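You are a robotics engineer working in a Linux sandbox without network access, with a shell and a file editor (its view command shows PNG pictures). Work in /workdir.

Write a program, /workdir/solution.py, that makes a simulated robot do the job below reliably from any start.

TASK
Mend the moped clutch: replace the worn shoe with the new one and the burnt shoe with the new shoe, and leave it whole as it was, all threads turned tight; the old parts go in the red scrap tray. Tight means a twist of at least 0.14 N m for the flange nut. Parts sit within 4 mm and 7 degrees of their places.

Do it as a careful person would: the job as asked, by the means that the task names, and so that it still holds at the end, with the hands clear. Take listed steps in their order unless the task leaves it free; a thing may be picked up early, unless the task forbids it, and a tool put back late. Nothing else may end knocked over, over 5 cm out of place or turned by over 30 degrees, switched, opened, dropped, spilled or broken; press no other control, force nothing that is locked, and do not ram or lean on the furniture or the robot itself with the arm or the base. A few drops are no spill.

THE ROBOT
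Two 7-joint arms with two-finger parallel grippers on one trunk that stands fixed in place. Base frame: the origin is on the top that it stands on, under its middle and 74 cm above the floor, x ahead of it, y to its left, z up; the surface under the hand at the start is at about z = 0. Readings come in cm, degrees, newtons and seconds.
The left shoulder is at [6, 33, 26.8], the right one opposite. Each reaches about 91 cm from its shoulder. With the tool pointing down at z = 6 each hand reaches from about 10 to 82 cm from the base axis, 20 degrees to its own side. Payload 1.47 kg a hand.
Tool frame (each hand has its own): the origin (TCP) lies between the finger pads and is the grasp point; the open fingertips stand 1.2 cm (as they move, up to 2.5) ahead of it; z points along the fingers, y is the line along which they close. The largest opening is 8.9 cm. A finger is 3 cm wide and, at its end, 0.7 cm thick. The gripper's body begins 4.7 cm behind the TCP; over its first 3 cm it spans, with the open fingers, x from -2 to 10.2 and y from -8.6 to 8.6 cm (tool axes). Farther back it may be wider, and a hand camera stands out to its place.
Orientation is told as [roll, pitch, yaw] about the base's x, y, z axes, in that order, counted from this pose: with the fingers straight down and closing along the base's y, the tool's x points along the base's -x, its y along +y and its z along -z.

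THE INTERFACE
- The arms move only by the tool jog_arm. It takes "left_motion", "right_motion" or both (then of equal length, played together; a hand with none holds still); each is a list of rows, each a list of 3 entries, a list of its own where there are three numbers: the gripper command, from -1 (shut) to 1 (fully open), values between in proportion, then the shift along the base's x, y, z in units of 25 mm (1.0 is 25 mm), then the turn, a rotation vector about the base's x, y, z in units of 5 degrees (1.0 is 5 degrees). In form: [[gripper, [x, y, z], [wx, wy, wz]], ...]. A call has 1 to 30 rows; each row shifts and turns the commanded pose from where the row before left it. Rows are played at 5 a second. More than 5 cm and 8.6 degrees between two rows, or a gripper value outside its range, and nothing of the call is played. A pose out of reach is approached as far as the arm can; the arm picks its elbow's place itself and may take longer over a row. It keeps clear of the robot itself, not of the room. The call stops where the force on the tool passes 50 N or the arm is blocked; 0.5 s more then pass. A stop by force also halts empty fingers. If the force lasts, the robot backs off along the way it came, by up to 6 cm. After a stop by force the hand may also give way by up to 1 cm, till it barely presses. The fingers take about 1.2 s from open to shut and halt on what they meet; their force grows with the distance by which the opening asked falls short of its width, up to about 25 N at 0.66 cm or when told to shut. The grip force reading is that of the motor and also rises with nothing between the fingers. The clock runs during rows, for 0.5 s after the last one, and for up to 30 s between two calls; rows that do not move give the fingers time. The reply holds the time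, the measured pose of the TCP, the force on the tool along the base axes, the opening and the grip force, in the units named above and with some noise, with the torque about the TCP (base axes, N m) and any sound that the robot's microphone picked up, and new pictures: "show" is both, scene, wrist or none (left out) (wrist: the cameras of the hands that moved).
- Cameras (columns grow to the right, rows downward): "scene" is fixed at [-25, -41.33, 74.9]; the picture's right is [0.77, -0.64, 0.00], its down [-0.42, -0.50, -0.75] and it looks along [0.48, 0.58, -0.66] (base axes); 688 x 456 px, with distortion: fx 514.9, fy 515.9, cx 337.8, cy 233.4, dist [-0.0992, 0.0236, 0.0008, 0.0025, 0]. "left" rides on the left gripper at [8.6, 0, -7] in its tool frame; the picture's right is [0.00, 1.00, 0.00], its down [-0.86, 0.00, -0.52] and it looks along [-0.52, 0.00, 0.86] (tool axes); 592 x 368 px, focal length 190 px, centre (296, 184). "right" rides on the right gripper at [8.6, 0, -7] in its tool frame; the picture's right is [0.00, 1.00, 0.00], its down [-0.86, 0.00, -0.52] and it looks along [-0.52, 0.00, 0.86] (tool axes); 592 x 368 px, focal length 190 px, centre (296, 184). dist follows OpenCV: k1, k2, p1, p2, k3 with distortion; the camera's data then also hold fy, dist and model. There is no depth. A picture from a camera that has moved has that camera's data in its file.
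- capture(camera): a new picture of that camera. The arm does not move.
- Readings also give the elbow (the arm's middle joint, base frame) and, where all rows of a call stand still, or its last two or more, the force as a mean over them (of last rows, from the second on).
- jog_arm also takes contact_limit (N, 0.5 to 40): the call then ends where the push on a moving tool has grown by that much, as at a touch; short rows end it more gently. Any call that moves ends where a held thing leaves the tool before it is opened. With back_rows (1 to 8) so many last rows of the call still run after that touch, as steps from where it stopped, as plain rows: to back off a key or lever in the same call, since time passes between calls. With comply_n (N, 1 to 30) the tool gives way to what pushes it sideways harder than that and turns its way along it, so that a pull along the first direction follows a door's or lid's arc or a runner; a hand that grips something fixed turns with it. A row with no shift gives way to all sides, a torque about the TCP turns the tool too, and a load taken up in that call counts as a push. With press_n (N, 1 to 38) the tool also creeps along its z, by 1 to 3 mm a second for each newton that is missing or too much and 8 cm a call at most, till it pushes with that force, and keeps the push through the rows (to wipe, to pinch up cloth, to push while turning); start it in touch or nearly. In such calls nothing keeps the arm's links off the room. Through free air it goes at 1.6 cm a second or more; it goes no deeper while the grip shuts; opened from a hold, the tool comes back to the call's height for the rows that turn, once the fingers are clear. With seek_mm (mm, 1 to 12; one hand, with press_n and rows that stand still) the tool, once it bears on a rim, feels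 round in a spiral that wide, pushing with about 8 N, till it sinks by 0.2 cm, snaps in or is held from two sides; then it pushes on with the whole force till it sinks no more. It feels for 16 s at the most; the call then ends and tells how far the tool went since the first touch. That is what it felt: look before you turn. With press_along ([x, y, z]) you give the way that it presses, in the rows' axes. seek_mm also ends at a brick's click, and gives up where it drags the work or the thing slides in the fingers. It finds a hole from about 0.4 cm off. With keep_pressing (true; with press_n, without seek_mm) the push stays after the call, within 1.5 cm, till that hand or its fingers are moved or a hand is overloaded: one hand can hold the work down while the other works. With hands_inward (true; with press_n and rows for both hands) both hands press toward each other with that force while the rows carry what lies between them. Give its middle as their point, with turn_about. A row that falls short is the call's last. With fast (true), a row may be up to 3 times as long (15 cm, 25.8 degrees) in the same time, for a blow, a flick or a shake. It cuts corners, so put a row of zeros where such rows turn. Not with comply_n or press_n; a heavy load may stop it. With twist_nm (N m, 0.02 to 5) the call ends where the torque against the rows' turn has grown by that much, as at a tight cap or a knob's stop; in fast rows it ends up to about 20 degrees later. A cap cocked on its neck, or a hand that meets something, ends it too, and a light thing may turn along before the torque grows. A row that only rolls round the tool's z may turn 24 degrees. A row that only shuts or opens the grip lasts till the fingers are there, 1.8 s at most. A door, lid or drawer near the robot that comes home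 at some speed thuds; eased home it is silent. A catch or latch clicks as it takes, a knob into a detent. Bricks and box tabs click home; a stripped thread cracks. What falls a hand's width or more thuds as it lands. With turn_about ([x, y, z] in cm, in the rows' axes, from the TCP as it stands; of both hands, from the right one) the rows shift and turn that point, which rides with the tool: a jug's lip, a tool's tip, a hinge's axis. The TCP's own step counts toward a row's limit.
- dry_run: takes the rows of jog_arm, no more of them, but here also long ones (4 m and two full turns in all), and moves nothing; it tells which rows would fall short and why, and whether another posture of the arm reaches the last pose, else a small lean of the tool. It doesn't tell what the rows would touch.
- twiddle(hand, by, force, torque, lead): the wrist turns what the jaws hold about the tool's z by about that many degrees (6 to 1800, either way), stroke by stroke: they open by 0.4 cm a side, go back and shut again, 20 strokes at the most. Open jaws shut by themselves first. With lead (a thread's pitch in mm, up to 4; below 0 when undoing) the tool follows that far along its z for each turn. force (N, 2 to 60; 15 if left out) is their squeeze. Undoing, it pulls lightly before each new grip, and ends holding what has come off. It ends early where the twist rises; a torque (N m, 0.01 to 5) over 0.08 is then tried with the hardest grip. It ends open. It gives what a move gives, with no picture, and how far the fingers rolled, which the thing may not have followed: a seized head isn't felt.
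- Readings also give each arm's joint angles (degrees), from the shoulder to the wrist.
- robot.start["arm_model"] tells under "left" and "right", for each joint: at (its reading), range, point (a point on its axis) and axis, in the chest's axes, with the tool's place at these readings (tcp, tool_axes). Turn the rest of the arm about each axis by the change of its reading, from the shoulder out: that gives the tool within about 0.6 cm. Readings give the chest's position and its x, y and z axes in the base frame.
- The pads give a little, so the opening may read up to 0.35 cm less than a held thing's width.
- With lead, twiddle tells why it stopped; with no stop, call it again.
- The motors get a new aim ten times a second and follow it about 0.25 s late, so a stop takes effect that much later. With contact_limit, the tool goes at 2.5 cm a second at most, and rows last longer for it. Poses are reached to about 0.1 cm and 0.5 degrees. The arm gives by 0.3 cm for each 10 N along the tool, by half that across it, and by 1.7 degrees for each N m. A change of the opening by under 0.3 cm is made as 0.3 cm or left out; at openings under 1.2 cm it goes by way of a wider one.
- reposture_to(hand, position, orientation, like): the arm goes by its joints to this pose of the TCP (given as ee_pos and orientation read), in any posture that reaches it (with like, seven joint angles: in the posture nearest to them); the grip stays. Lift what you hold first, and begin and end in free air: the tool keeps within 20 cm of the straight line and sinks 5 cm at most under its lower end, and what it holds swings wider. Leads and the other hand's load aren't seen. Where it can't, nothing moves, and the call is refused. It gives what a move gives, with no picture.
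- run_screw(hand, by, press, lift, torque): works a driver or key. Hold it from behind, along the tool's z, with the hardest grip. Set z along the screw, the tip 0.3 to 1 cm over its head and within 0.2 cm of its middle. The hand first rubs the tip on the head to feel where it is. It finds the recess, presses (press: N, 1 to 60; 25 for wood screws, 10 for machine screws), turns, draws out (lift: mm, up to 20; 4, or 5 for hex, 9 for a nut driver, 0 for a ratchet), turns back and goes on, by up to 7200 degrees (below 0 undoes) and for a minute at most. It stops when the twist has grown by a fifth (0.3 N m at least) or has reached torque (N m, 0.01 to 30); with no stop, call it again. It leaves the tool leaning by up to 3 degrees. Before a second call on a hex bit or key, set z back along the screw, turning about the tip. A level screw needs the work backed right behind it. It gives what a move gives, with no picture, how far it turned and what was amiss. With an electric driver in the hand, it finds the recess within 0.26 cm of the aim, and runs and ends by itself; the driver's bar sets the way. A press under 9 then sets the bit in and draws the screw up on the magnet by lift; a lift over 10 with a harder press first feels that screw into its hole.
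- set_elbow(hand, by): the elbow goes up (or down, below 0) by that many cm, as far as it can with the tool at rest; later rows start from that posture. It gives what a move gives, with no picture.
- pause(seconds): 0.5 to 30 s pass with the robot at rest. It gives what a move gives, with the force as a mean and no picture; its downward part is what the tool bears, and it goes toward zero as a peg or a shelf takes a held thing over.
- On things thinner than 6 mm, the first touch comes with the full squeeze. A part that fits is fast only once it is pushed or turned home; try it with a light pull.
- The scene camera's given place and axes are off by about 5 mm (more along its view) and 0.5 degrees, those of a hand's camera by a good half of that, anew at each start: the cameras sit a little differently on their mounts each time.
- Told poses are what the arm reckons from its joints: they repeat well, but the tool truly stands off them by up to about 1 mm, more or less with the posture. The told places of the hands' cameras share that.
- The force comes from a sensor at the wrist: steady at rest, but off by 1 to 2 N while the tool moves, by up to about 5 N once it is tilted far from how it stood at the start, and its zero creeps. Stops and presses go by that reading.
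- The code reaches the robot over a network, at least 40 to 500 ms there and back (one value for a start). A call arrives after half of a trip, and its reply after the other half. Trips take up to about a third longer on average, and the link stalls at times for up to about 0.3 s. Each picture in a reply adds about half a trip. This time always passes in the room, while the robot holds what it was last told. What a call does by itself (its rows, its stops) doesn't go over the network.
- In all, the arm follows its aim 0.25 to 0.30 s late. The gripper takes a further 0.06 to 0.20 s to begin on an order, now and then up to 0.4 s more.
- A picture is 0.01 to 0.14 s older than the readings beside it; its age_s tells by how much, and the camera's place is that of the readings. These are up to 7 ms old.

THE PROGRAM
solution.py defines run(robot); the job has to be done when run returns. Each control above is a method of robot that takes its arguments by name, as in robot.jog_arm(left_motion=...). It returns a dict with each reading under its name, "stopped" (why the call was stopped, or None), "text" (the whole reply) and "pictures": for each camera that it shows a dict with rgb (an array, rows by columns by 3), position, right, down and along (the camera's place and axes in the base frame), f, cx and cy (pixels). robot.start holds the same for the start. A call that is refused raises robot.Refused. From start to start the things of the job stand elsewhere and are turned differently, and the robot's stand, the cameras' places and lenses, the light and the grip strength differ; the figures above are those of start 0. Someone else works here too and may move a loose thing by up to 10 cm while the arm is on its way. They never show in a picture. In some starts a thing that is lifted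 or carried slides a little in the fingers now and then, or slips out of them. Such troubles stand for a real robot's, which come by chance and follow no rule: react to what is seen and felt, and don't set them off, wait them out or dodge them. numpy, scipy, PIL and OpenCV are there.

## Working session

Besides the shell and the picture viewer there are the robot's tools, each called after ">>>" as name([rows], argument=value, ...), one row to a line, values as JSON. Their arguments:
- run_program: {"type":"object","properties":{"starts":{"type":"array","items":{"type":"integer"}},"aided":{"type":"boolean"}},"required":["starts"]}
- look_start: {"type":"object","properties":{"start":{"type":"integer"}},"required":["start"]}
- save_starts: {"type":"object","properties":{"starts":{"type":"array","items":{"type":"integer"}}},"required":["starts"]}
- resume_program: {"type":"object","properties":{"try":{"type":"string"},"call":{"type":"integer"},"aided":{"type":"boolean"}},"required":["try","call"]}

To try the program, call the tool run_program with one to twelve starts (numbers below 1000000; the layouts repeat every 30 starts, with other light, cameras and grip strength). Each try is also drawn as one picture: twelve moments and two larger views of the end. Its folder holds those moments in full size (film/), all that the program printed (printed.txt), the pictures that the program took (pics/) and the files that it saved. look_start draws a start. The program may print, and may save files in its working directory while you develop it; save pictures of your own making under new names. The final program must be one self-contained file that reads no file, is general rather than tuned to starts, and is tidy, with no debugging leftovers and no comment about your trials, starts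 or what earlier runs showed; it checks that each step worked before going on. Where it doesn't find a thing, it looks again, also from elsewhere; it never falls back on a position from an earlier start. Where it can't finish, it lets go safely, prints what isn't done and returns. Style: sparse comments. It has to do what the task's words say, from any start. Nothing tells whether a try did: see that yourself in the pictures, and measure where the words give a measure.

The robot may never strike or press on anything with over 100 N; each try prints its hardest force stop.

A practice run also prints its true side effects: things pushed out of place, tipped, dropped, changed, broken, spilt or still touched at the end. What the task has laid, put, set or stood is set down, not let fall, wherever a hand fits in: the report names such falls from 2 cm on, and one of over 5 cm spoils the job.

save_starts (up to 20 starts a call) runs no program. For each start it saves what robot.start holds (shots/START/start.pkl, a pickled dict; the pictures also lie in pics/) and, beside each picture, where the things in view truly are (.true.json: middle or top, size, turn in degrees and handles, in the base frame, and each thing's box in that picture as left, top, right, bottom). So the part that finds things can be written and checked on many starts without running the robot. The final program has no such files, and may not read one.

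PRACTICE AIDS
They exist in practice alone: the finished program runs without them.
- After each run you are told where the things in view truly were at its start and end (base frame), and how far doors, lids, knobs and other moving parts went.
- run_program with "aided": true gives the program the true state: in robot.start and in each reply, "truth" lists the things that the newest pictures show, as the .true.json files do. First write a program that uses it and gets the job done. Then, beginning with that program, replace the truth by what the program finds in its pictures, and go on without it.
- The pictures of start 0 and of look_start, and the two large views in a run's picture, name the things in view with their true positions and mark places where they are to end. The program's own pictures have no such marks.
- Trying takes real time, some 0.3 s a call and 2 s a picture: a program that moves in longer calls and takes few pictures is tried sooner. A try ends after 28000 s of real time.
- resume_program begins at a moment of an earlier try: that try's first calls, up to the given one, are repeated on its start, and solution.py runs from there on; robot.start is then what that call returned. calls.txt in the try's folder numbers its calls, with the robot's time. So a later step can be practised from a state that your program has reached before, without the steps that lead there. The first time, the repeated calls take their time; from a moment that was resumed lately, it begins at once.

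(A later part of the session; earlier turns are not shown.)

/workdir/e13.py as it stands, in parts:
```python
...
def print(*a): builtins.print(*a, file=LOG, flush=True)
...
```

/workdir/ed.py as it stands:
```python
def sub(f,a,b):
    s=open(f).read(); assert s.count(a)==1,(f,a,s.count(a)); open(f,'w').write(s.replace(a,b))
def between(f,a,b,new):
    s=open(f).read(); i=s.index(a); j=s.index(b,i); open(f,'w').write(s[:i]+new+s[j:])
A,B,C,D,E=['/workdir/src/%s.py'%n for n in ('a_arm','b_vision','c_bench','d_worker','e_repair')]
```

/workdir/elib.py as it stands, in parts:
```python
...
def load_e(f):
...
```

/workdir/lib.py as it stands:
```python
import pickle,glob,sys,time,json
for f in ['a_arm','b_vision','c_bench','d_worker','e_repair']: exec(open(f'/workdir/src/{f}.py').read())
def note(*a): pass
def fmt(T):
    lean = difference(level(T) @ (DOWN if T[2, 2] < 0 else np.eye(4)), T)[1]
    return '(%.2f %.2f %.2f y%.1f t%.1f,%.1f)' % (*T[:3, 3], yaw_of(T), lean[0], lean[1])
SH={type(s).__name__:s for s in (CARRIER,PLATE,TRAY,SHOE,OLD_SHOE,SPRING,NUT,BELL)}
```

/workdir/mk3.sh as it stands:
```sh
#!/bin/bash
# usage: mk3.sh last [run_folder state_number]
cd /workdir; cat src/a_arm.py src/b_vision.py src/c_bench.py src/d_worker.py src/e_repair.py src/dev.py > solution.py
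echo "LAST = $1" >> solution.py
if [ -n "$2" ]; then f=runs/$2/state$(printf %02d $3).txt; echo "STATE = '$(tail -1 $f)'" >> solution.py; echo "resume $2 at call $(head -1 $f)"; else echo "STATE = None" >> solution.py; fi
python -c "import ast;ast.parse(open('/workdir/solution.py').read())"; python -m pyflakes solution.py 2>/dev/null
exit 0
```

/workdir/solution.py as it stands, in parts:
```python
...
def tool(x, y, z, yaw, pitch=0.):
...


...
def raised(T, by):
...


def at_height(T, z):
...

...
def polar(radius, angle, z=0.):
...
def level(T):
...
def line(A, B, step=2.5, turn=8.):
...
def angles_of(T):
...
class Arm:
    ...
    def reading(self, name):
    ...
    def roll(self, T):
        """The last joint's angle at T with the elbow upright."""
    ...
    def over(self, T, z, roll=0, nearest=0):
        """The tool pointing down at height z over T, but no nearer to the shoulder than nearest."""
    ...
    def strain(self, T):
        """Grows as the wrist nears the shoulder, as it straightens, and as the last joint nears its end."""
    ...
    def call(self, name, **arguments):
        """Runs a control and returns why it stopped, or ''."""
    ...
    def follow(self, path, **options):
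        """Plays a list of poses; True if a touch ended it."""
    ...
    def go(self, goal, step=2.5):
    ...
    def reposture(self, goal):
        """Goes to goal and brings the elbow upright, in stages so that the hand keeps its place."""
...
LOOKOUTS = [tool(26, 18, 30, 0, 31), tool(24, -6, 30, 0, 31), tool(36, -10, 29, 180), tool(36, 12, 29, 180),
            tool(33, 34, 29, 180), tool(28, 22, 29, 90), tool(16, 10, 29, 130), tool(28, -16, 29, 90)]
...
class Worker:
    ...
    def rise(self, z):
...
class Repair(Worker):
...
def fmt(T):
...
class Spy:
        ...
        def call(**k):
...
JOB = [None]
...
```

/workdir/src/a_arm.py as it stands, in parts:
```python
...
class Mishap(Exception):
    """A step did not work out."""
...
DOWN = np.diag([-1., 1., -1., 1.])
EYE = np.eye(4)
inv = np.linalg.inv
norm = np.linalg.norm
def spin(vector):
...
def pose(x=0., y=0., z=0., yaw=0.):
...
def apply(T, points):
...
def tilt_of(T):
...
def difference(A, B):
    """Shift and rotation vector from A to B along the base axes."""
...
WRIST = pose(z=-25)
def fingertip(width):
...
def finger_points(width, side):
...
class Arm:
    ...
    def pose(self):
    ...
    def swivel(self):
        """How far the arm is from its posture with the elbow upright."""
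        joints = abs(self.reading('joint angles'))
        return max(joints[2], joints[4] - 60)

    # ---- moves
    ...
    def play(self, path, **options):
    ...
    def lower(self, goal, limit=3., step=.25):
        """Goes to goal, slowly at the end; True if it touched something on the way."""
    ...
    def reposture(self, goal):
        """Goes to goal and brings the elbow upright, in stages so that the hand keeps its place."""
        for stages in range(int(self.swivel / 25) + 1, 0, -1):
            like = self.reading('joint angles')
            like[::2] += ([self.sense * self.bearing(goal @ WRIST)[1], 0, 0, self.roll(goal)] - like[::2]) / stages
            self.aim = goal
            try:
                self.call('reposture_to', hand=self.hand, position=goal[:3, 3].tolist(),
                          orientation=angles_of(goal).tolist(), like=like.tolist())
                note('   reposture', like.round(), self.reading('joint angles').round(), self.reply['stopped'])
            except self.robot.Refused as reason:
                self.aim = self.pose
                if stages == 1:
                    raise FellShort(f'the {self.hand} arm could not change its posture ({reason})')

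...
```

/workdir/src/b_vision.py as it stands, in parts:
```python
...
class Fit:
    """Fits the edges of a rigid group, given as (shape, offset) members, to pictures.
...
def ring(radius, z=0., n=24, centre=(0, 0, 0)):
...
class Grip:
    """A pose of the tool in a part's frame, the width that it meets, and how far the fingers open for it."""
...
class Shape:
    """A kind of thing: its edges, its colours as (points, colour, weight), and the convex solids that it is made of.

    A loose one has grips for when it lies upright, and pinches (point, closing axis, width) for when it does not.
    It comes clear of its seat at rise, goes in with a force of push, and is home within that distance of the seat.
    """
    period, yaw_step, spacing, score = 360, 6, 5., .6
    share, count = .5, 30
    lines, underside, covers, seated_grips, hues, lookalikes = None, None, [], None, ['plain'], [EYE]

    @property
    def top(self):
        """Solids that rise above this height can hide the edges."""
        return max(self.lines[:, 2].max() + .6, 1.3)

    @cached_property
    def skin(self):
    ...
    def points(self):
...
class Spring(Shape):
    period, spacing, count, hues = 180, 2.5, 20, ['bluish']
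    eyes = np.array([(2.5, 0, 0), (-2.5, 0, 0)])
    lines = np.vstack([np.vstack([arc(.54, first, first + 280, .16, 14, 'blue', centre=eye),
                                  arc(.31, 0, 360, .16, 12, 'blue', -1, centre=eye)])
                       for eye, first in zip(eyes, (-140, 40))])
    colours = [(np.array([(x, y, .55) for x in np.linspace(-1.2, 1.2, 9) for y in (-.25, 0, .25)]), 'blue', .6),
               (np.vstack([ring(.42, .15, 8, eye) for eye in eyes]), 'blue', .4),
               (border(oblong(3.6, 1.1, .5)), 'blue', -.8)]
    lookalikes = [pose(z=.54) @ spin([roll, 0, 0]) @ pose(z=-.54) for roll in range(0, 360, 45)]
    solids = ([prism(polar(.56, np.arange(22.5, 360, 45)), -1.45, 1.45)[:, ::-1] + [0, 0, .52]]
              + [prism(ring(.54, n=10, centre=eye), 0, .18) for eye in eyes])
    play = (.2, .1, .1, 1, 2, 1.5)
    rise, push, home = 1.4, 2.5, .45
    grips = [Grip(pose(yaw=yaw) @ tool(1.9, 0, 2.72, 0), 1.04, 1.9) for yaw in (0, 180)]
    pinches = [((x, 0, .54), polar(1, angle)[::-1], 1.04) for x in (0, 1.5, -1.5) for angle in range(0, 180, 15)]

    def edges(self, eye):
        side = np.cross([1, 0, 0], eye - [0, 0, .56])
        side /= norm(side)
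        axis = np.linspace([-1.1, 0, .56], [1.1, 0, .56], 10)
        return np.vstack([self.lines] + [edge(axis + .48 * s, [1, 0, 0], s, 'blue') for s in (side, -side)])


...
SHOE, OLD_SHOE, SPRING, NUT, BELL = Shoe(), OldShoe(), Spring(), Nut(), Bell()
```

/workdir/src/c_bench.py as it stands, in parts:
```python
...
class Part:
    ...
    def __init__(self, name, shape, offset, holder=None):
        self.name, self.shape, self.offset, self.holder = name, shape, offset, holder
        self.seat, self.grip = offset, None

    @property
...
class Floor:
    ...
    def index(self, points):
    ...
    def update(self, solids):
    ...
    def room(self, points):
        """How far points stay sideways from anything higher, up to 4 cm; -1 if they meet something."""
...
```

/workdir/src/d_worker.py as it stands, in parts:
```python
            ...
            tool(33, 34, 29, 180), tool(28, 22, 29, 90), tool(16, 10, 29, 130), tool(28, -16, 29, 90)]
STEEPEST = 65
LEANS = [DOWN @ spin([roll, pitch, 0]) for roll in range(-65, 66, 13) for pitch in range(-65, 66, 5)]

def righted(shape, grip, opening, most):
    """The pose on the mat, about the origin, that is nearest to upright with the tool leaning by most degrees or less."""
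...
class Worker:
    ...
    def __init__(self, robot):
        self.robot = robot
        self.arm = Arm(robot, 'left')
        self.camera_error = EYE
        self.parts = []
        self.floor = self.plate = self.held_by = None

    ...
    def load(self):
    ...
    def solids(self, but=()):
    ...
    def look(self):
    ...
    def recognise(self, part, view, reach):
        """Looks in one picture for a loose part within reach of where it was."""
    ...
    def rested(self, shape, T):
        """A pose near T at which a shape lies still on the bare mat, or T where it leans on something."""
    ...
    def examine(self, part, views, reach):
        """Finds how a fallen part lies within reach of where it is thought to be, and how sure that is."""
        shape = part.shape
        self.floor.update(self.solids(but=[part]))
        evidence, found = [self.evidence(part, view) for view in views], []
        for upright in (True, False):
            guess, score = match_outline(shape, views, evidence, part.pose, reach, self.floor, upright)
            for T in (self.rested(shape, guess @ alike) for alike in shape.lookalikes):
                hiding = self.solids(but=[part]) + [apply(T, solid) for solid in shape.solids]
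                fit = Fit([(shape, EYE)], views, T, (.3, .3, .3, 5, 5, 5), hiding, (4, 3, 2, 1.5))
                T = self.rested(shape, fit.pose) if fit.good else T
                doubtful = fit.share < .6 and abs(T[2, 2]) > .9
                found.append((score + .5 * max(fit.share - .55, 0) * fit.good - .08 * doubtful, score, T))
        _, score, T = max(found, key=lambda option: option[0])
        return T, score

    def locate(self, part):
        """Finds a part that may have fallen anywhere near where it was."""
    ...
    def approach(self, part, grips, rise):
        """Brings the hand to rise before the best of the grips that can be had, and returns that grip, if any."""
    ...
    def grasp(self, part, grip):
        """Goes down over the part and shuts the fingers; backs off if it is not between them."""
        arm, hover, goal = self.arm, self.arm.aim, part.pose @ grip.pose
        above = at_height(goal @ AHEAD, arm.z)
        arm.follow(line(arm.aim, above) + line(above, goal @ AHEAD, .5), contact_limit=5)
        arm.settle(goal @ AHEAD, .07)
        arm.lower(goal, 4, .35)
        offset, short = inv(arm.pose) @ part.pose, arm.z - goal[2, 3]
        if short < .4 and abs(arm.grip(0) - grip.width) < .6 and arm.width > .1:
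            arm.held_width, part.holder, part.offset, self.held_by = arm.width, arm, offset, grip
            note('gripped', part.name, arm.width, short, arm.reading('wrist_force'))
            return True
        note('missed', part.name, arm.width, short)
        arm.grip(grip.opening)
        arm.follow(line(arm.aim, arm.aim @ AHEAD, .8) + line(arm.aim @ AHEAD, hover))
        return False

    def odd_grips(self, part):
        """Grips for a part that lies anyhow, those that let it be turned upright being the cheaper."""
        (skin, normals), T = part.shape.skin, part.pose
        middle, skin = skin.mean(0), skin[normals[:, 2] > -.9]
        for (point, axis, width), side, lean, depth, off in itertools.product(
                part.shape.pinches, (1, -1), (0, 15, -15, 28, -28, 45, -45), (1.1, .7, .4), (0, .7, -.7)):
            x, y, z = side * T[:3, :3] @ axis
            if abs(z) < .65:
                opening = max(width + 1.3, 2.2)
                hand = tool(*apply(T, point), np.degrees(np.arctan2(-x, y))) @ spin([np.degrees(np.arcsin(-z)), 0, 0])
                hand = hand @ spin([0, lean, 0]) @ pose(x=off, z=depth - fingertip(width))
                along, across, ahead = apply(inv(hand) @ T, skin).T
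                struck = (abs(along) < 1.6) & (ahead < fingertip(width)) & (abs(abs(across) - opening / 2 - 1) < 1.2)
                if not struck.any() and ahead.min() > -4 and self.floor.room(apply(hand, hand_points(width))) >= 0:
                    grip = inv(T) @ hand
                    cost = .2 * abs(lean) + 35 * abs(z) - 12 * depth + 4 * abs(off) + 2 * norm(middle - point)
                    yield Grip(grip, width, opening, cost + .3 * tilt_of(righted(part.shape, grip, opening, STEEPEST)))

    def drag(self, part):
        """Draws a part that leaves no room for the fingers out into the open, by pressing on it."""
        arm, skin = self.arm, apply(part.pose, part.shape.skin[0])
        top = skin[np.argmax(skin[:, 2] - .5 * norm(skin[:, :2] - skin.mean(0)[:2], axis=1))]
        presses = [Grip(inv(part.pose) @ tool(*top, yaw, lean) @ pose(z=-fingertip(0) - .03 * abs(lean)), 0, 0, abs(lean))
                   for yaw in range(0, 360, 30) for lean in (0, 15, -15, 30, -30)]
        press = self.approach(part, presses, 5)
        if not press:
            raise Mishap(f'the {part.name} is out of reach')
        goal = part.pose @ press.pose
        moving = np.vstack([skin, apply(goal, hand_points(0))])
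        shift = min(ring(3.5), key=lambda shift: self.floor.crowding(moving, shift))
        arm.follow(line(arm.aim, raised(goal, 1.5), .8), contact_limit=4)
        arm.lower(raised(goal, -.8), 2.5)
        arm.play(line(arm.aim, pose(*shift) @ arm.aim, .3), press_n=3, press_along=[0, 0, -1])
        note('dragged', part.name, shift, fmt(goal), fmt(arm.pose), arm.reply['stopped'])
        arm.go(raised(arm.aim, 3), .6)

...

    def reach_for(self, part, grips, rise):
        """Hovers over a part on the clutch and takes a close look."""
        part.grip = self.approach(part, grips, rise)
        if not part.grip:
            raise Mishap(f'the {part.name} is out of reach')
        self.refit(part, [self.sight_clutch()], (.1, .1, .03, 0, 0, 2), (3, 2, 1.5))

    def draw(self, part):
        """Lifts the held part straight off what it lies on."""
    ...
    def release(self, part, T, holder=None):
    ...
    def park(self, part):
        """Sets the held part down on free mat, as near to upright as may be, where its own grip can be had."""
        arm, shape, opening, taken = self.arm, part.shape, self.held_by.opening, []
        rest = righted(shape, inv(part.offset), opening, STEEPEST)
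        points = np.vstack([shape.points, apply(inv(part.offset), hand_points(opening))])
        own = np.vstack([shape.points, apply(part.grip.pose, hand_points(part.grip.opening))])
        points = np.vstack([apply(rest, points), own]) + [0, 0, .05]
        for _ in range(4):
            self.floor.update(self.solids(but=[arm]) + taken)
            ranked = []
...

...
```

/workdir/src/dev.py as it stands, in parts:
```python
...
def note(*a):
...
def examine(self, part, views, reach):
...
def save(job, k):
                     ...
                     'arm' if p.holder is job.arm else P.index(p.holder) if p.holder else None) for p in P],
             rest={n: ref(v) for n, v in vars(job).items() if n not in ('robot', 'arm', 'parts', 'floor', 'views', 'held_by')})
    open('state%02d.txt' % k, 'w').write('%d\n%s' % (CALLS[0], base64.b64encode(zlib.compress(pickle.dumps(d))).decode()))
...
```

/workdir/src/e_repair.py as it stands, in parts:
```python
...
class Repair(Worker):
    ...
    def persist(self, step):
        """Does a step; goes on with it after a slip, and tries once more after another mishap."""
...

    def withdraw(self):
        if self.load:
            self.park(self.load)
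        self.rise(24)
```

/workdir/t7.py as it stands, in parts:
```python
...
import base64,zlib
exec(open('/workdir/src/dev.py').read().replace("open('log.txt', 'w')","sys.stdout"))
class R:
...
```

```bash
cd /workdir && cat > k3.py <<'E'
exec(open('/workdir/lib.py').read())
R=np.load('/tmp/at.npy')
def feat(r):
    T=pose(*r[:3])@spin([r[4],r[5],0])@pose(yaw=r[3])@DOWN; W=(T@WRIST)[:3,3]; x,y=W[:2]-[6,33]; reach=np.hypot(x,y); o=np.array([x,y,0])/reach
    phi=np.radians(22+1.85*(W[2]-25)); ahead=-(T[:3,2]@o)*np.cos(phi)-T[2,2]*np.sin(phi)
    return 'reach %.0f h %.0f out %.2f side %.2f ahead %.2f'%(reach,W[2],T[:3,2]@o,T[:3,2]@np.cross([0,0,1],o),ahead)
for k in range(1,len(R)):
    if R[k,11]<5 and R[k-1,11]>=5:
        for j in (k-1,k): print(R[j].round().astype(int).tolist(),feat(R[j]))
        print()
print('steep ok')
for k in range(1,len(R)):
    if np.hypot(*R[k,4:6])>25 and R[k,11]>=5 and abs(R[k,8])>35: print(R[k].round().astype(int).tolist(),feat(R[k]))
E
python k3.py | cut -c1-130 | head -60
```

```text
[10, -2, 16, 146, 0, 0, 58, -19, 24, 146, 10, 52, 42] reach 36 h 41 out -0.00 side 0.00 ahead 0.79
[31, 9, 7, 86, -69, -30, 102, -86, -125, 143, -174, -13, 11] reach 16 h 13 out 0.47 side -0.85 ahead -0.47

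[16, 7, 6, 78, -26, 6, 57, -24, 15, 176, 78, 20, -104] reach 20 h 29 out 0.27 side -0.36 ahead 0.19
[16, 8, 19, 58, 0, 0, 168, -51, -67, 136, 132, -76, -175] reach 27 h 44 out 0.00 side 0.01 ahead 0.84

[15, -12, 7, -167, 0, 0, 50, 14, 29, 130, -11, 39, 100] reach 46 h 32 out -0.00 side 0.00 ahead 0.59
[18, 7, 6, 73, -62, 19, 120, -71, -124, 150, -176, -16, 58] reach 19 h 16 out -0.07 side -0.90 ahead 0.11

[30, 0, 14, 94, -28, 0, 90, -20, -43, 157, 17, 17, -55] reach 32 h 36 out 0.32 side -0.35 ahead 0.37
[38, 19, 10, -87, 65, 4, 67, 64, -31, 85, 165, -86, -40] reach 49 h 20 out -0.71 side 0.57 ahead 0.78

[27, 12, 9, 120, -26, -15, 72, -44, -65, 178, -83, 16, 28] reach 17 h 31 out 0.46 side -0.21 ahead 0.09
[28, 14, 19, 106, 0, 0, -20, -4, 57, 126, -175, -56, 140] reach 29 h 44 out -0.00 side -0.00 ahead 0.84

[38, 5, 8, 164, -21, -41, 38, 0, 3, 149, -140, 18, 166] reach 26 h 26 out 0.66 side 0.28 ahead -0.32
[42, 7, 19, -86, 0, 0, 53, 28, -26, 89, -167, -66, -61] reach 44 h 44 out 0.00 side -0.00 ahead 0.84

[23, 18, 8, 124, 1, -2, 59, -38, -20, 176, -22, 42, 2] reach 22 h 33 out 0.01 side 0.04 ahead 0.58
[36, 19, 6, 124, -38, -25, 102, -30, -118, 177, -40, -29, -41] reach 20 h 24 out 0.38 side -0.61 ahead -0.12

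[32, 0, 14, -105, 0, 0, 62, -2, -10, 134, 0, 48, 127] reach 42 h 39 out -0.00 side -0.00 ahead 0.74
[26, 1, 9, 84, -45, 4, 138, -42, -102, 140, -177, -11, 106] reach 27 h 27 out 0.33 side -0.62 ahead 0.00

[22, -11, 13, -123, 0, 0, 68, 7, 2, 126, 0, 47, 127] reach 47 h 38 out 0.00 side 0.00 ahead 0.72
[18, -8, 9, 57, -38, 24, -9, 45, 64, 126, -166, -22, 87] reach 33 h 27 out 0.22 side -0.68 ahead 0.10

steep ok
[34, 14, 7, 78, -28, 6, 93, -34, -81, 161, -12, 25, -78] reach 31 h 29 out 0.02 side -0.47 ahead 0.43
[30, 0, 14, 94, -28, 0, 90, -20, -43, 157, 17, 17, -55] reach 32 h 36 out 0.32 side -0.35 ahead 0.37
[29, 22, 8, -11, 71, 5, 88, 35, -37, 126, -12, 89, -125] reach 43 h 16 out -0.81 side 0.48 ahead 0.84
[34, 22, 11, -133, -48, 44, 36, 27, -46, 127, 46, 101, 9] reach 43 h 21 out -0.70 side -0.58 ahead 0.78
[27, 12, 9, 120, -26, -15, 72, -44, -65, 178, -83, 16, 28] reach 17 h 31 out 0.46 side -0.21 ahead 0.09
[34, 31, 7, 43, 58, 31, 75, 35, -44, 130, -16, 78, -113] reach 45 h 17 out -0.77 side 0.48 ahead 0.82
[22, 21, 12, 56, 68, -22, -29, -24, 111, 149, -21, 81, -55] reach 36 h 20 out -0.80 side 0.51 ahead 0.85
[21, 18, 12, 81, 71, 10, 26, 26, 44, 130, -29, 106, -22] reach 42 h 20 out -0.90 side 0.29 ahead 0.95
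[46, 8, 8, 63, -44, 14, -60, 76, 78, 127, -41, 45, -80] reach 46 h 25 out -0.09 side -0.71 ahead 0.35
[40, 7, 11, 179, -28, 0, 94, -6, -64, 146, 42, 29, -7] reach 37 h 33 out 0.17 side -0.44 ahead 0.40
[40, 7, 11, 179, -30, 0, 68, -3, -39, 146, 53, 32, -17] reach 36 h 32 out 0.18 side -0.48 ahead 0.36
[40, 7, 11, 179, -29, 0, 71, -3, -41, 146, 50, 31, -13] reach 37 h 33 out 0.17 side -0.46 ahead 0.38
[40, 7, 11, -180, -27, 0, 80, -4, -49, 146, 45, 30, -7] reach 37 h 33 out 0.18 side -0.42 ahead 0.40
[40, 7, 11, 180, -28, 0, 102, -9, -72, 147, 37, 26, -2] reach 37 h 33 out 0.18 side -0.43 ahead 0.39
[40, 7, 11, 178, -28, 1, 67, -2, -37, 145, 48, 32, -13] reach 37 h 33 out 0.16 side -0.45 ahead 0.39
[41, 13, 6, -73, -29, -9, 66, 2, -40, 150, 75, 24, 64] reach 33 h 28 out 0.26 side -0.43 ahead 0.17
[23, 3, 10, -148, -26, 37, 75, 1, -38, 145, 49, 63, 32] reach 37 h 28 out -0.26 side -0.66 ahead 0.56
[28, -5, 11, -132, -18, 22, 89, 8, -40, 132, 44, 52, 67] reach 44 h 33 out -0.05 side -0.47 ahead 0.58
[13, -4, 10, 27, -29, 58, 150, -54, -105, 145, 14, 41, -118] reach 38 h 20 out -0.30 side -0.85 ahead 0.39
```

```bash
cd /workdir && cat > e15.py <<'E'
exec(open('/workdir/ed.py').read())
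between(A,"    def strain(self, T):","    @property\n    def swivel",'''    def strain(self, T):
        """Grows as the wrist nears the shoulder, straightens or bends sideways, and as the last joint nears its end."""
        wrist = T @ WRIST
        reach, bearing = self.bearing(wrist)
        forearm = pose(yaw=bearing) @ spin([0, 24 - 1.85 * wrist[2, 3], 0])
        outward, sideways, _ = T[:3, 2] @ forearm[:3, :3]
        return (1.2 * max(0, 22 - reach) ** 2 + 1200 * max(0, outward + .33) ** 2 + 30 * sideways ** 2
                + (self.roll(T) / 105) ** 6)

''')
between(D,"    def rise(self, z):","    def straighten",'''    def rise(self, z):
        """Goes up to z at least; after the first few cm the tool also turns straight down."""
        arm = self.arm
        clear, top = raised(arm.aim, np.clip(z - arm.z, 0, 3)), at_height(level(arm.aim), max(arm.z, z)) @ DOWN
        with suppress(FellShort):
            arm.follow(line(arm.aim, clear) + line(clear, top))

''')
E
python e15.py && ./mk3.sh 99 && cat >> solution.py <<'E'
def run(robot):
    robot = Spy(robot); job = JOB[0] = Repair(robot); arm = job.arm
    right = Arm(robot, 'right'); right.go(at_height(right.aim, 36)); right.reposture(tool(38, -38, 36, 180))
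    J = lambda: arm.reading('joint angles').round()
    def attempt(goal, like, tag):
        try:
            arm.aim = goal
            arm.call('reposture_to', hand='left', position=goal[:3, 3].tolist(), orientation=angles_of(goal).tolist(), like=list(map(float, like)))
            print(tag, 'ok', J(), fmt(arm.pose), arm.reply['stopped'])
        except robot.Refused as e:
            arm.aim = arm.pose; print(tag, 'refused', str(e)[:90])
        return J()[5] > 0
    for z, side in ((16, 10), (20, 25), (28, -20), (28, 25)):
        home = arm.over(pose(32, 2), 30); arm.reposture(home)
        low = arm.over(pose(32, 2), 17); arm.go(low)
        b = arm.bearing(low)[1]
        leaned = pose(*low[:3, 3]) @ spin(polar(-72, b + 90) + polar(side, b)) @ pose(*-low[:3, 3]) @ low
        with suppress(Mishap): arm.go(leaned)
        print('leaned', J())
        with suppress(Mishap): arm.go(at_height(low, z))
        print('back', J(), fmt(arm.pose))
        if J()[5] < 0:
            goal = arm.over(arm.pose, z); j = J(); like = [arm.sense * b, 0, 0, 130, 0, abs(j[5]), 0]
            attempt(goal, like, 'direct') or attempt(arm.over(arm.pose, z + 8), like, 'higher') or attempt(arm.over(arm.pose, z, 90), like[:6] + [90], 'roll') or attempt(arm.over(arm.pose, z, -90), like[:6] + [-90], 'roll') or attempt(LOOKOUTS[0], like, 'lookout')
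E
```

```text
(no output)
```

>>> run_program(starts=[22])

```text
start 22: the program ran to its end; ended at 47 s after 22 calls; force stops 0; side effects: none; picture: runs/033_start22/film.png
truly, at the start (base frame, cm): new shoe middle [2.8, 16.5, 1.4], turned 171.0 degrees; new shoe middle [24.3, 18.4, 1.4], turned 25.0 degrees; clutch bell middle [14.5, 3.0, 6.1], turned -90.0 degrees; flange nut middle [14.5, 3.0, 9.3], turned -90.0 degrees; worn shoe middle [16.4, 2.8, 4.9], turned -90.0 degrees; burnt shoe middle [12.6, 3.2, 4.9], turned 90.0 degrees; red scrap tray top [15.5, -16.5, 0.4], turned -90.0 degrees; clutch leaflet middle [44.7, -6.2, 13.3], turned -82.0 degrees; red plug cap middle [26.4, 43.8, 3.4], turned -90.0 degrees; new spark plug middle [26.4, 51.6, 4.7], turned -90.0 degrees; wooden peg board middle [18.8, 47.2, 1.2], turned -90.0 degrees
truly, at the end (base frame, cm): new shoe middle [2.8, 16.5, 1.4], turned 171.0 degrees; new shoe middle [24.3, 18.4, 1.4], turned 25.0 degrees; clutch bell middle [14.5, 3.0, 6.1], turned -90.0 degrees; flange nut middle [14.5, 3.0, 9.3], turned -90.0 degrees; worn shoe middle [16.4, 2.8, 4.9], turned -90.0 degrees; burnt shoe middle [12.6, 3.2, 4.9], turned 90.0 degrees; red scrap tray top [15.5, -16.5, 0.4], turned -90.0 degrees; clutch leaflet middle [44.7, -6.2, 13.3], turned -82.0 degrees; red scrap tray middle [15.5, -16.5, 1.3], turned -90.0 degrees
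leaned [ 56.  21.   5. 172.  19. -86.  -5.]
back [ -9. -14.  57. 136.  14.  52. -12.] (32.06 2.03 15.97 y129.9 t-0.1,-0.1)
leaned [  62.  -18.    2.  169. -138.   53.  142.]
back [ 79. -12. -28. 133.  -7.  58.   6.] (31.96 2.00 20.07 y129.9 t0.1,-0.3)
leaned [ 133.  -66. -107.  176.  -11.  -60.  -55.]
back [ 38. -14.  10. 123.   3.  71.  -2.] (32.06 2.05 28.08 y130.1 t0.1,-0.2)
leaned [  63.  -18.    2.  169. -138.   53.  142.]
back [ 80. -16. -27. 123.  -8.  71.   6.] (31.95 1.96 27.97 y129.9 t-0.4,-0.0)
```

```bash
cd /workdir && python - <<'E'
s=open('solution.py').read()
s=s.replace("polar(-72, b + 90) + polar(side, b)) @ pose(*-low[:3, 3]) @ low","polar(-70, b + 90) + polar(0, b)) @ pose(*-low[:3, 3]) @ low; beside = pose(*low[:3, 3]) @ spin(polar(-45, b + 90) + polar(np.sign(side) * 35, b)) @ pose(*-low[:3, 3]) @ low")
s=s.replace("        print('leaned', J())\n","        print('leaned', J())\n        with suppress(Mishap): arm.go(beside)\n        print('beside', J())\n")
s=s.replace("home = arm.over(pose(32, 2), 30); arm.reposture(home)","home = arm.over(pose(40, -2), 30); arm.reposture(home)").replace("low = arm.over(pose(32, 2), 17)","low = arm.over(pose(40, -2), 17)")
open('solution.py','w').write(s)
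E
```

```text
(no output)
```

>>> run_program(starts=[29], aided=true)

```text
start 29: the program ran to its end; ended at 65 s after 26 calls; force stops 0; side effects: none; picture: runs/034_start29/film.png
truly, at the start (base frame, cm): new shoe middle [24.6, 17.5, 1.4], turned 12.0 degrees; new shoe middle [38.0, 16.3, 1.4], turned -99.0 degrees; blue shoe spring middle [29.7, 5.7, 5.9], turned 175.0 degrees; blue shoe spring middle [29.3, 0.3, 5.9], turned 175.0 degrees; clutch bell middle [29.5, 3.0, 6.1], turned -90.0 degrees; flange nut middle [29.5, 3.0, 9.3], turned -90.0 degrees; worn shoe middle [31.4, 2.8, 4.9], turned -90.0 degrees; burnt shoe middle [27.6, 3.2, 4.9], turned 90.0 degrees; red scrap tray top [30.5, -16.5, 0.4], turned -90.0 degrees; clutch leaflet middle [58.6, 11.0, 13.3], turned -83.0 degrees; red scrap tray middle [30.5, -16.5, 1.3], turned -90.0 degrees; long head nut middle [36.0, 40.6, 2.1], turned -90.0 degrees; thick washer middle [30.8, 40.6, 2.1], turned -90.0 degrees; red plug cap middle [41.4, 43.8, 3.4], turned -90.0 degrees; hollow dowel middle [25.6, 40.6, 1.6], turned -90.0 degrees
truly, at the end (base frame, cm): new shoe middle [24.6, 17.5, 1.4], turned 12.0 degrees; new shoe middle [38.0, 16.3, 1.4], turned -99.0 degrees; blue shoe spring middle [29.7, 5.7, 5.9], turned 175.0 degrees; blue shoe spring middle [29.3, 0.3, 5.9], turned 175.0 degrees; clutch bell middle [29.5, 3.0, 6.1], turned -90.0 degrees; flange nut middle [29.5, 3.0, 9.3], turned -90.0 degrees; worn shoe middle [31.4, 2.8, 4.9], turned -90.0 degrees; burnt shoe middle [27.6, 3.2, 4.9], turned 90.0 degrees; red scrap tray top [30.5, -16.5, 0.4], turned -90.0 degrees; clutch leaflet middle [58.6, 11.0, 13.3], turned -83.0 degrees; red scrap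 tray middle [30.5, -16.5, 1.3], turned -90.0 degrees
leaned [ 49.  20.  -3. 160.  -0. -69.   1.]
beside [ 75.  20.   0. 135.  85. -51. -68.]
back [  27.   40.   32.   77.  158.  -69. -164.] (39.97 -2.02 16.08 y134.3 t-0.1,-0.1)
direct ok [ 42.   8.   4. 120.  -0.  53.   0.] (39.98 -1.96 16.03 y134.0 t-0.3,0.0) None
leaned [ 46.  20.   0. 160.   0. -69.   0.]
beside [ 72.  20.   3. 135.  85. -51. -68.]
back [  27.   39.   33.   73.  159.  -74. -165.] (40.06 -2.02 19.95 y134.5 t-0.4,-0.2)
direct ok [ 52.   5.  -7. 116.   1.  59.  -1.] (40.05 -2.04 19.97 y134.1 t-0.2,0.1) None
leaned [ 40.  20.   6. 160.   0. -69.  -2.]
beside [ 12.  20.   4. 135. -86. -49.  68.]
back [  58.   38.  -27.   57. -164.  -87.  170.] (40.05 -2.01 28.05 y134.4 t-0.0,-0.1)
direct ok [ 49.   2.  -4. 106.   0.  72.  -0.] (40.03 -2.01 27.99 y134.1 t0.0,0.0) None
leaned [ 48.  20.  -3. 160.  -0. -69.   1.]
beside [ 74.  20.   1. 135.  86. -51. -69.]
back [  32.   39.   30.   57.  162.  -88. -169.] (40.00 -2.06 28.07 y134.3 t-0.2,0.1)
direct ok [ 38.   2.   8. 106.  -0.  72.   0.] (40.01 -2.02 27.96 y134.1 t0.1,-0.0) None
```

```bash
cd /workdir && cat > e16.py <<'E'
exec(open('/workdir/ed.py').read())
sub(A,'''        joints = abs(self.reading('joint angles'))
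        return max(joints[2], joints[4] - 60)
''','''        joints = self.reading('joint angles')
        return max(abs(joints[2]), abs(joints[4]) - 60, 180 * self.wrist_flipped)
''')
sub(A,'''    @property
    def swivel(self):''','''    @property
    def wrist_flipped(self):
        return self.reading('joint angles')[5] < 0

    @property
    def swivel(self):''')
sub(A,'''        for stages in range(int(self.swivel / 25) + 1, 0, -1):
            like = self.reading('joint angles')
''','''        for stages in range(1 if self.wrist_flipped else int(self.swivel / 25) + 1, 0, -1):
            like = self.reading('joint angles')
            like[5] = abs(like[5])
''')
sub(C,"        self.seat, self.grip = offset, None\n","        self.seat, self.grip, self.missed_at = offset, None, []\n")
sub(D,'''                hiding = self.solids(but=[part]) + [apply(T, solid) for solid in shape.solids]
                fit = Fit([(shape, EYE)], views, T, (.3, .3, .3, 5, 5, 5), hiding, (4, 3, 2, 1.5))
                T = self.rested(shape, fit.pose) if fit.good else T
                doubtful = fit.share < .6 and abs(T[2, 2]) > .9
                found.append((score + .5 * max(fit.share - .55, 0) * fit.good - .08 * doubtful, score, T))
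''','''                fit = Fit([(shape, EYE)], views, T, (.3, .3, .3, 5, 5, 5), self.solids(but=[part]), (4, 3, 2, 1.5))
                T = self.rested(shape, fit.pose) if fit.good else T
                doubts = (fit.share < .6 and abs(T[2, 2]) > .9) + sum(T[2, :3] @ was[2, :3] > .7 for was in part.missed_at)
                found.append((score + .5 * max(fit.share - .55, 0) * fit.good - .08 * doubts, score, T))
''')
sub(D,'''            note('gripped', part.name, arm.width, short, arm.reading('wrist_force'))
            return True
        note('missed', part.name, arm.width, short)
''','''            part.missed_at = []
            note('gripped', part.name, arm.width, short, arm.reading('wrist_force'))
            return True
        note('missed', part.name, arm.width, short)
        part.missed_at.append(part.pose)
''')
between(D,"    def drag(self, part):","    def reach_for",'''    def stroke(self, part, strokes):
        """Moves a part with the shut fingers. strokes maps places for them to a shift and whether to press on the part."""
        arm, touch = self.arm, self.approach(part, strokes, 5)
        if touch:
            goal, (shift, pressing) = part.pose @ touch.pose, strokes[touch]
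            arm.follow(line(arm.aim, raised(goal, 1.5), .8), contact_limit=4)
            arm.lower(raised(goal, -.8 * pressing), 2)
            options = dict(press_n=3, press_along=[0, 0, -1]) if pressing else dict(contact_limit=8)
            arm.play(line(arm.aim, pose(*shift) @ arm.aim, .25), **options)
            note('dragged', part.name, shift, pressing, fmt(goal), fmt(arm.pose), arm.reply['stopped'])
            arm.go(raised(arm.aim, 3), .6)
        return bool(touch)

    def drag(self, part):
        """Moves a part that leaves no room for the fingers into the open, from behind or else by pressing on it."""
        skin, tip, strokes = apply(part.pose, part.shape.skin[0][:400]), fingertip(0), {}
        top = skin[np.argmax(skin[:, 2] - .5 * norm(skin[:, :2] - skin.mean(0)[:2], axis=1))]
        fingers = np.vstack([finger_points(0, side) for side in (1, -1)])
        for way in ring(1, n=12):
            cost = 30 * self.floor.crowding(skin, 3.5 * way) + self.chance.uniform(0, 20)
            for back, yaw, lean in itertools.product((0, 1.3, 2, 3, 4), range(0, 360, 30), (0, 15, -15, 30, -30)):
                hand = tool(*top - back * way - [0, 0, .6 * (back > 0)], yaw, lean) @ pose(z=-tip - .03 * abs(lean))
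                along, across, ahead = apply(inv(hand), skin).T
                struck = (abs(along) < 1.6) & (ahead < tip) & (abs(across) < .8 + .7 * np.minimum(tip - ahead, 2))
                swept = (abs(np.cross(way, skin - top)[:, 2]) < .7) & (skin[:, 2] > top[2] - .5) & ((top - skin) @ way > back - 2.5)
                if not back or swept.any() and not struck.any():
                    shift = (3.5 + (back > 0)) * way
                    crowding = self.floor.crowding(apply(hand, fingers), shift)
                    touch = Grip(inv(part.pose) @ hand, 0, 0, cost + 60 * crowding + .5 * abs(lean) + 30 * (back == 0))
                    strokes[touch] = shift, back == 0
        if not self.stroke(part, strokes):
            raise Mishap(f'the {part.name} is out of reach')

    def roll_over(self, part):
        """Rolls a spring that lies free on its coil onto its eyes; False if that is not to be done."""
        T = part.pose
        coil = apply(T, [0, 0, .54])
        if part.shape is not SPRING or coil[2] > .7 or T[2, 2] > .7:
            return False
        shift = 1.1 * np.arctan2(T[2, 1], T[2, 2]) * np.cross([0, 0, 1], T[:3, 0])
        hands = [tool(*coil - shift / 4 + [0, 0, .56 + fingertip(0)], np.degrees(np.arctan2(y, x)))
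                 for x, y, _ in (shift, -shift)]
        free = self.floor.room(np.vstack([apply(T, SPRING.points), apply(pose(*shift) @ T, SPRING.points)])) > .5
        return free and self.stroke(part, {Grip(inv(T) @ hand, 0, 0): (shift, True) for hand in hands})

    def pick(self, part):
        """Picks a loose part up, if possible with its own grip."""
        for _ in range(10):
            grip, was = part.upright and self.approach(part, part.shape.grips, 6.5), part.pose
            if grip and self.recognise(part, self.look(), 13):
                shift, rotation = difference(was @ grip.pose, part.pose @ grip.pose)
                if norm(shift) < 1.2 and norm(rotation) < 10 and self.grasp(part, grip):
                    return
                if len(part.missed_at) < 2:
                    continue
            self.floor.update(self.solids(but=[part]))
            if not grip and not self.roll_over(part):
                grip = self.approach(part, list(self.odd_grips(part)), 5)
                if not grip:
                    self.drag(part)
                elif self.grasp(part, grip):
                    return self.draw(part)
            self.locate(part)
        raise Mishap(f'the {part.name} could not be picked up')

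''')
sub(D,"        self.parts = []\n","        self.parts, self.chance = [], np.random.default_rng(0)\n")
sub(D,"STEEPEST = 65\n","")
sub(D,"righted(part.shape, grip, opening, STEEPEST)","righted(part.shape, grip, opening, part.shape.steepest)")
sub(D,"righted(shape, inv(part.offset), opening, STEEPEST)","righted(shape, inv(part.offset), opening, shape.steepest)")
sub(B,"    share, count = .5, 30\n","    share, count, steepest = .5, 30, 65\n")
sub(B,"    rise, push, home = 1.4, 2.5, .45\n","    rise, push, home, steepest = 1.4, 2.5, .45, 30\n")
sub(B,"""    It comes clear of its seat at rise, goes in with a force of push, and is home within that distance of the seat.
""","""    It comes clear of its seat at rise, goes in with a force of push, and is home within that distance of the seat.
    To set it upright the tool may lean by steepest.
""")
sub('/workdir/src/dev.py',"('robot', 'arm', 'parts', 'floor', 'views', 'held_by')","('robot', 'arm', 'parts', 'floor', 'views', 'held_by', 'chance')")
E
python e16.py; cat > t11.py <<'E'
exec(open('/workdir/elib.py').read())
import multiprocessing as mp
def one(f):
    job,part,views,d=load_e(f)
    if part.name!=sys.argv[1]: return
    T,s=job.examine(part,views,d['reach'])
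    mid = apply(T, (part.shape.points.min(0) + part.shape.points.max(0)) / 2)
    true=[t for t in d['truth'] or [] if part.name in t['name'] and 'centre' in t]; true=min(true,key=lambda t:norm(mid-t['centre'])) if true else None
    if true is None: return
    ok=abs(tilt_of(T)-true.get('tilt',0))<15 and norm(mid-true['centre'])<1.2
    return ok,'%s r%d %.2f %s t%.0f TRUE %s t%s'%(f[5:],d['reach'],s,mid.round(1),tilt_of(T),true['centre'],true.get('tilt'))
fs=[f for f in sorted(glob.glob('runs/03[0-2]_*/e*.pkl')) if not ('032_start29' in f and f>'runs/032_start29/e330') and not ('032_start25' in f and 'e520'<f[-8:]<'e800')]
with mp.Pool(6) as p: R=[r for r in p.map(one,fs,1) if r]
print(sum(r[0] for r in R),len(R)); print('\n'.join(r[1] for r in R if not r[0]))
E
nproc; OMP_NUM_THREADS=1 timeout 560 python t11.py bell
```

```text
2
35 40
030_start23/e118.pkl r22 0.64 [46.1 -8.   2.8] t160 TRUE [45.6, -8.1, 2.5] t180
032_start25/e419.pkl r22 0.65 [10.8  2.8  2.5] t0 TRUE [11.3, 1.7, 2.5] t180
032_start25/e447.pkl r3 0.82 [11.3  1.7  4.1] t3 TRUE [11.3, 1.7, 2.5] t180
032_start25/e479.pkl r3 0.83 [11.3  1.7  4. ] t2 TRUE [11.3, 1.7, 2.5] t180
032_start25/e517.pkl r3 0.83 [11.3  1.7  4. ] t3 TRUE [11.3, 1.7, 2.5] t180
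```

```bash
cd /workdir && cat > e17.py <<'E'
exec(open('/workdir/ed.py').read())
between(E,"    def withdraw(self):","\0",'') if False else None
s=open(E).read(); s=s[:s.index("    def withdraw(self):")]+'''    def withdraw(self):
        """Puts down what is still in the hand and takes the hand clear."""
        if self.load:
            with suppress(Mishap, self.robot.Refused):
                self.park(self.load)
        if self.load:
            self.arm.lower(at_height(self.arm.aim, 2.6), 3, .4)
            self.release(self.load, self.load.pose)
        self.rise(24)
'''
open(E,'w').write(s)
open('/workdir/src/f_run.py','w').write('''

def run(robot):
    repair = Repair(robot)
    steps = repair.steps()
    for name, step in steps:
        try:
            repair.persist(step)
        except (Mishap, robot.Refused) as reason:
            rest = [later for later, _ in steps] if repair.floor else ['the whole repair']
            print(f'Stopped because {reason}. Not done: {"; ".join([name] + rest)}.')
            break
    else:
        print('The clutch has both new shoes, its nut is tight, and the old shoes are in the tray.')
    with suppress(Mishap, robot.Refused):
        repair.withdraw()
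''')
open('/workdir/final.sh','w').write('''#!/bin/bash
cd /workdir; cat src/a_arm.py src/b_vision.py src/c_bench.py src/d_worker.py src/e_repair.py src/f_run.py | grep -v '^ *note(' > solution.py
python -c "import ast;ast.parse(open('/workdir/solution.py').read())"; grep -n "note(\\|fmt(" solution.py; wc -l solution.py
''')
E
python e17.py; chmod +x final.sh; ./final.sh; ./mk3.sh 99; echo "SLIP = (1,.12,10)" >> solution.py
```

```text
1650 solution.py
```

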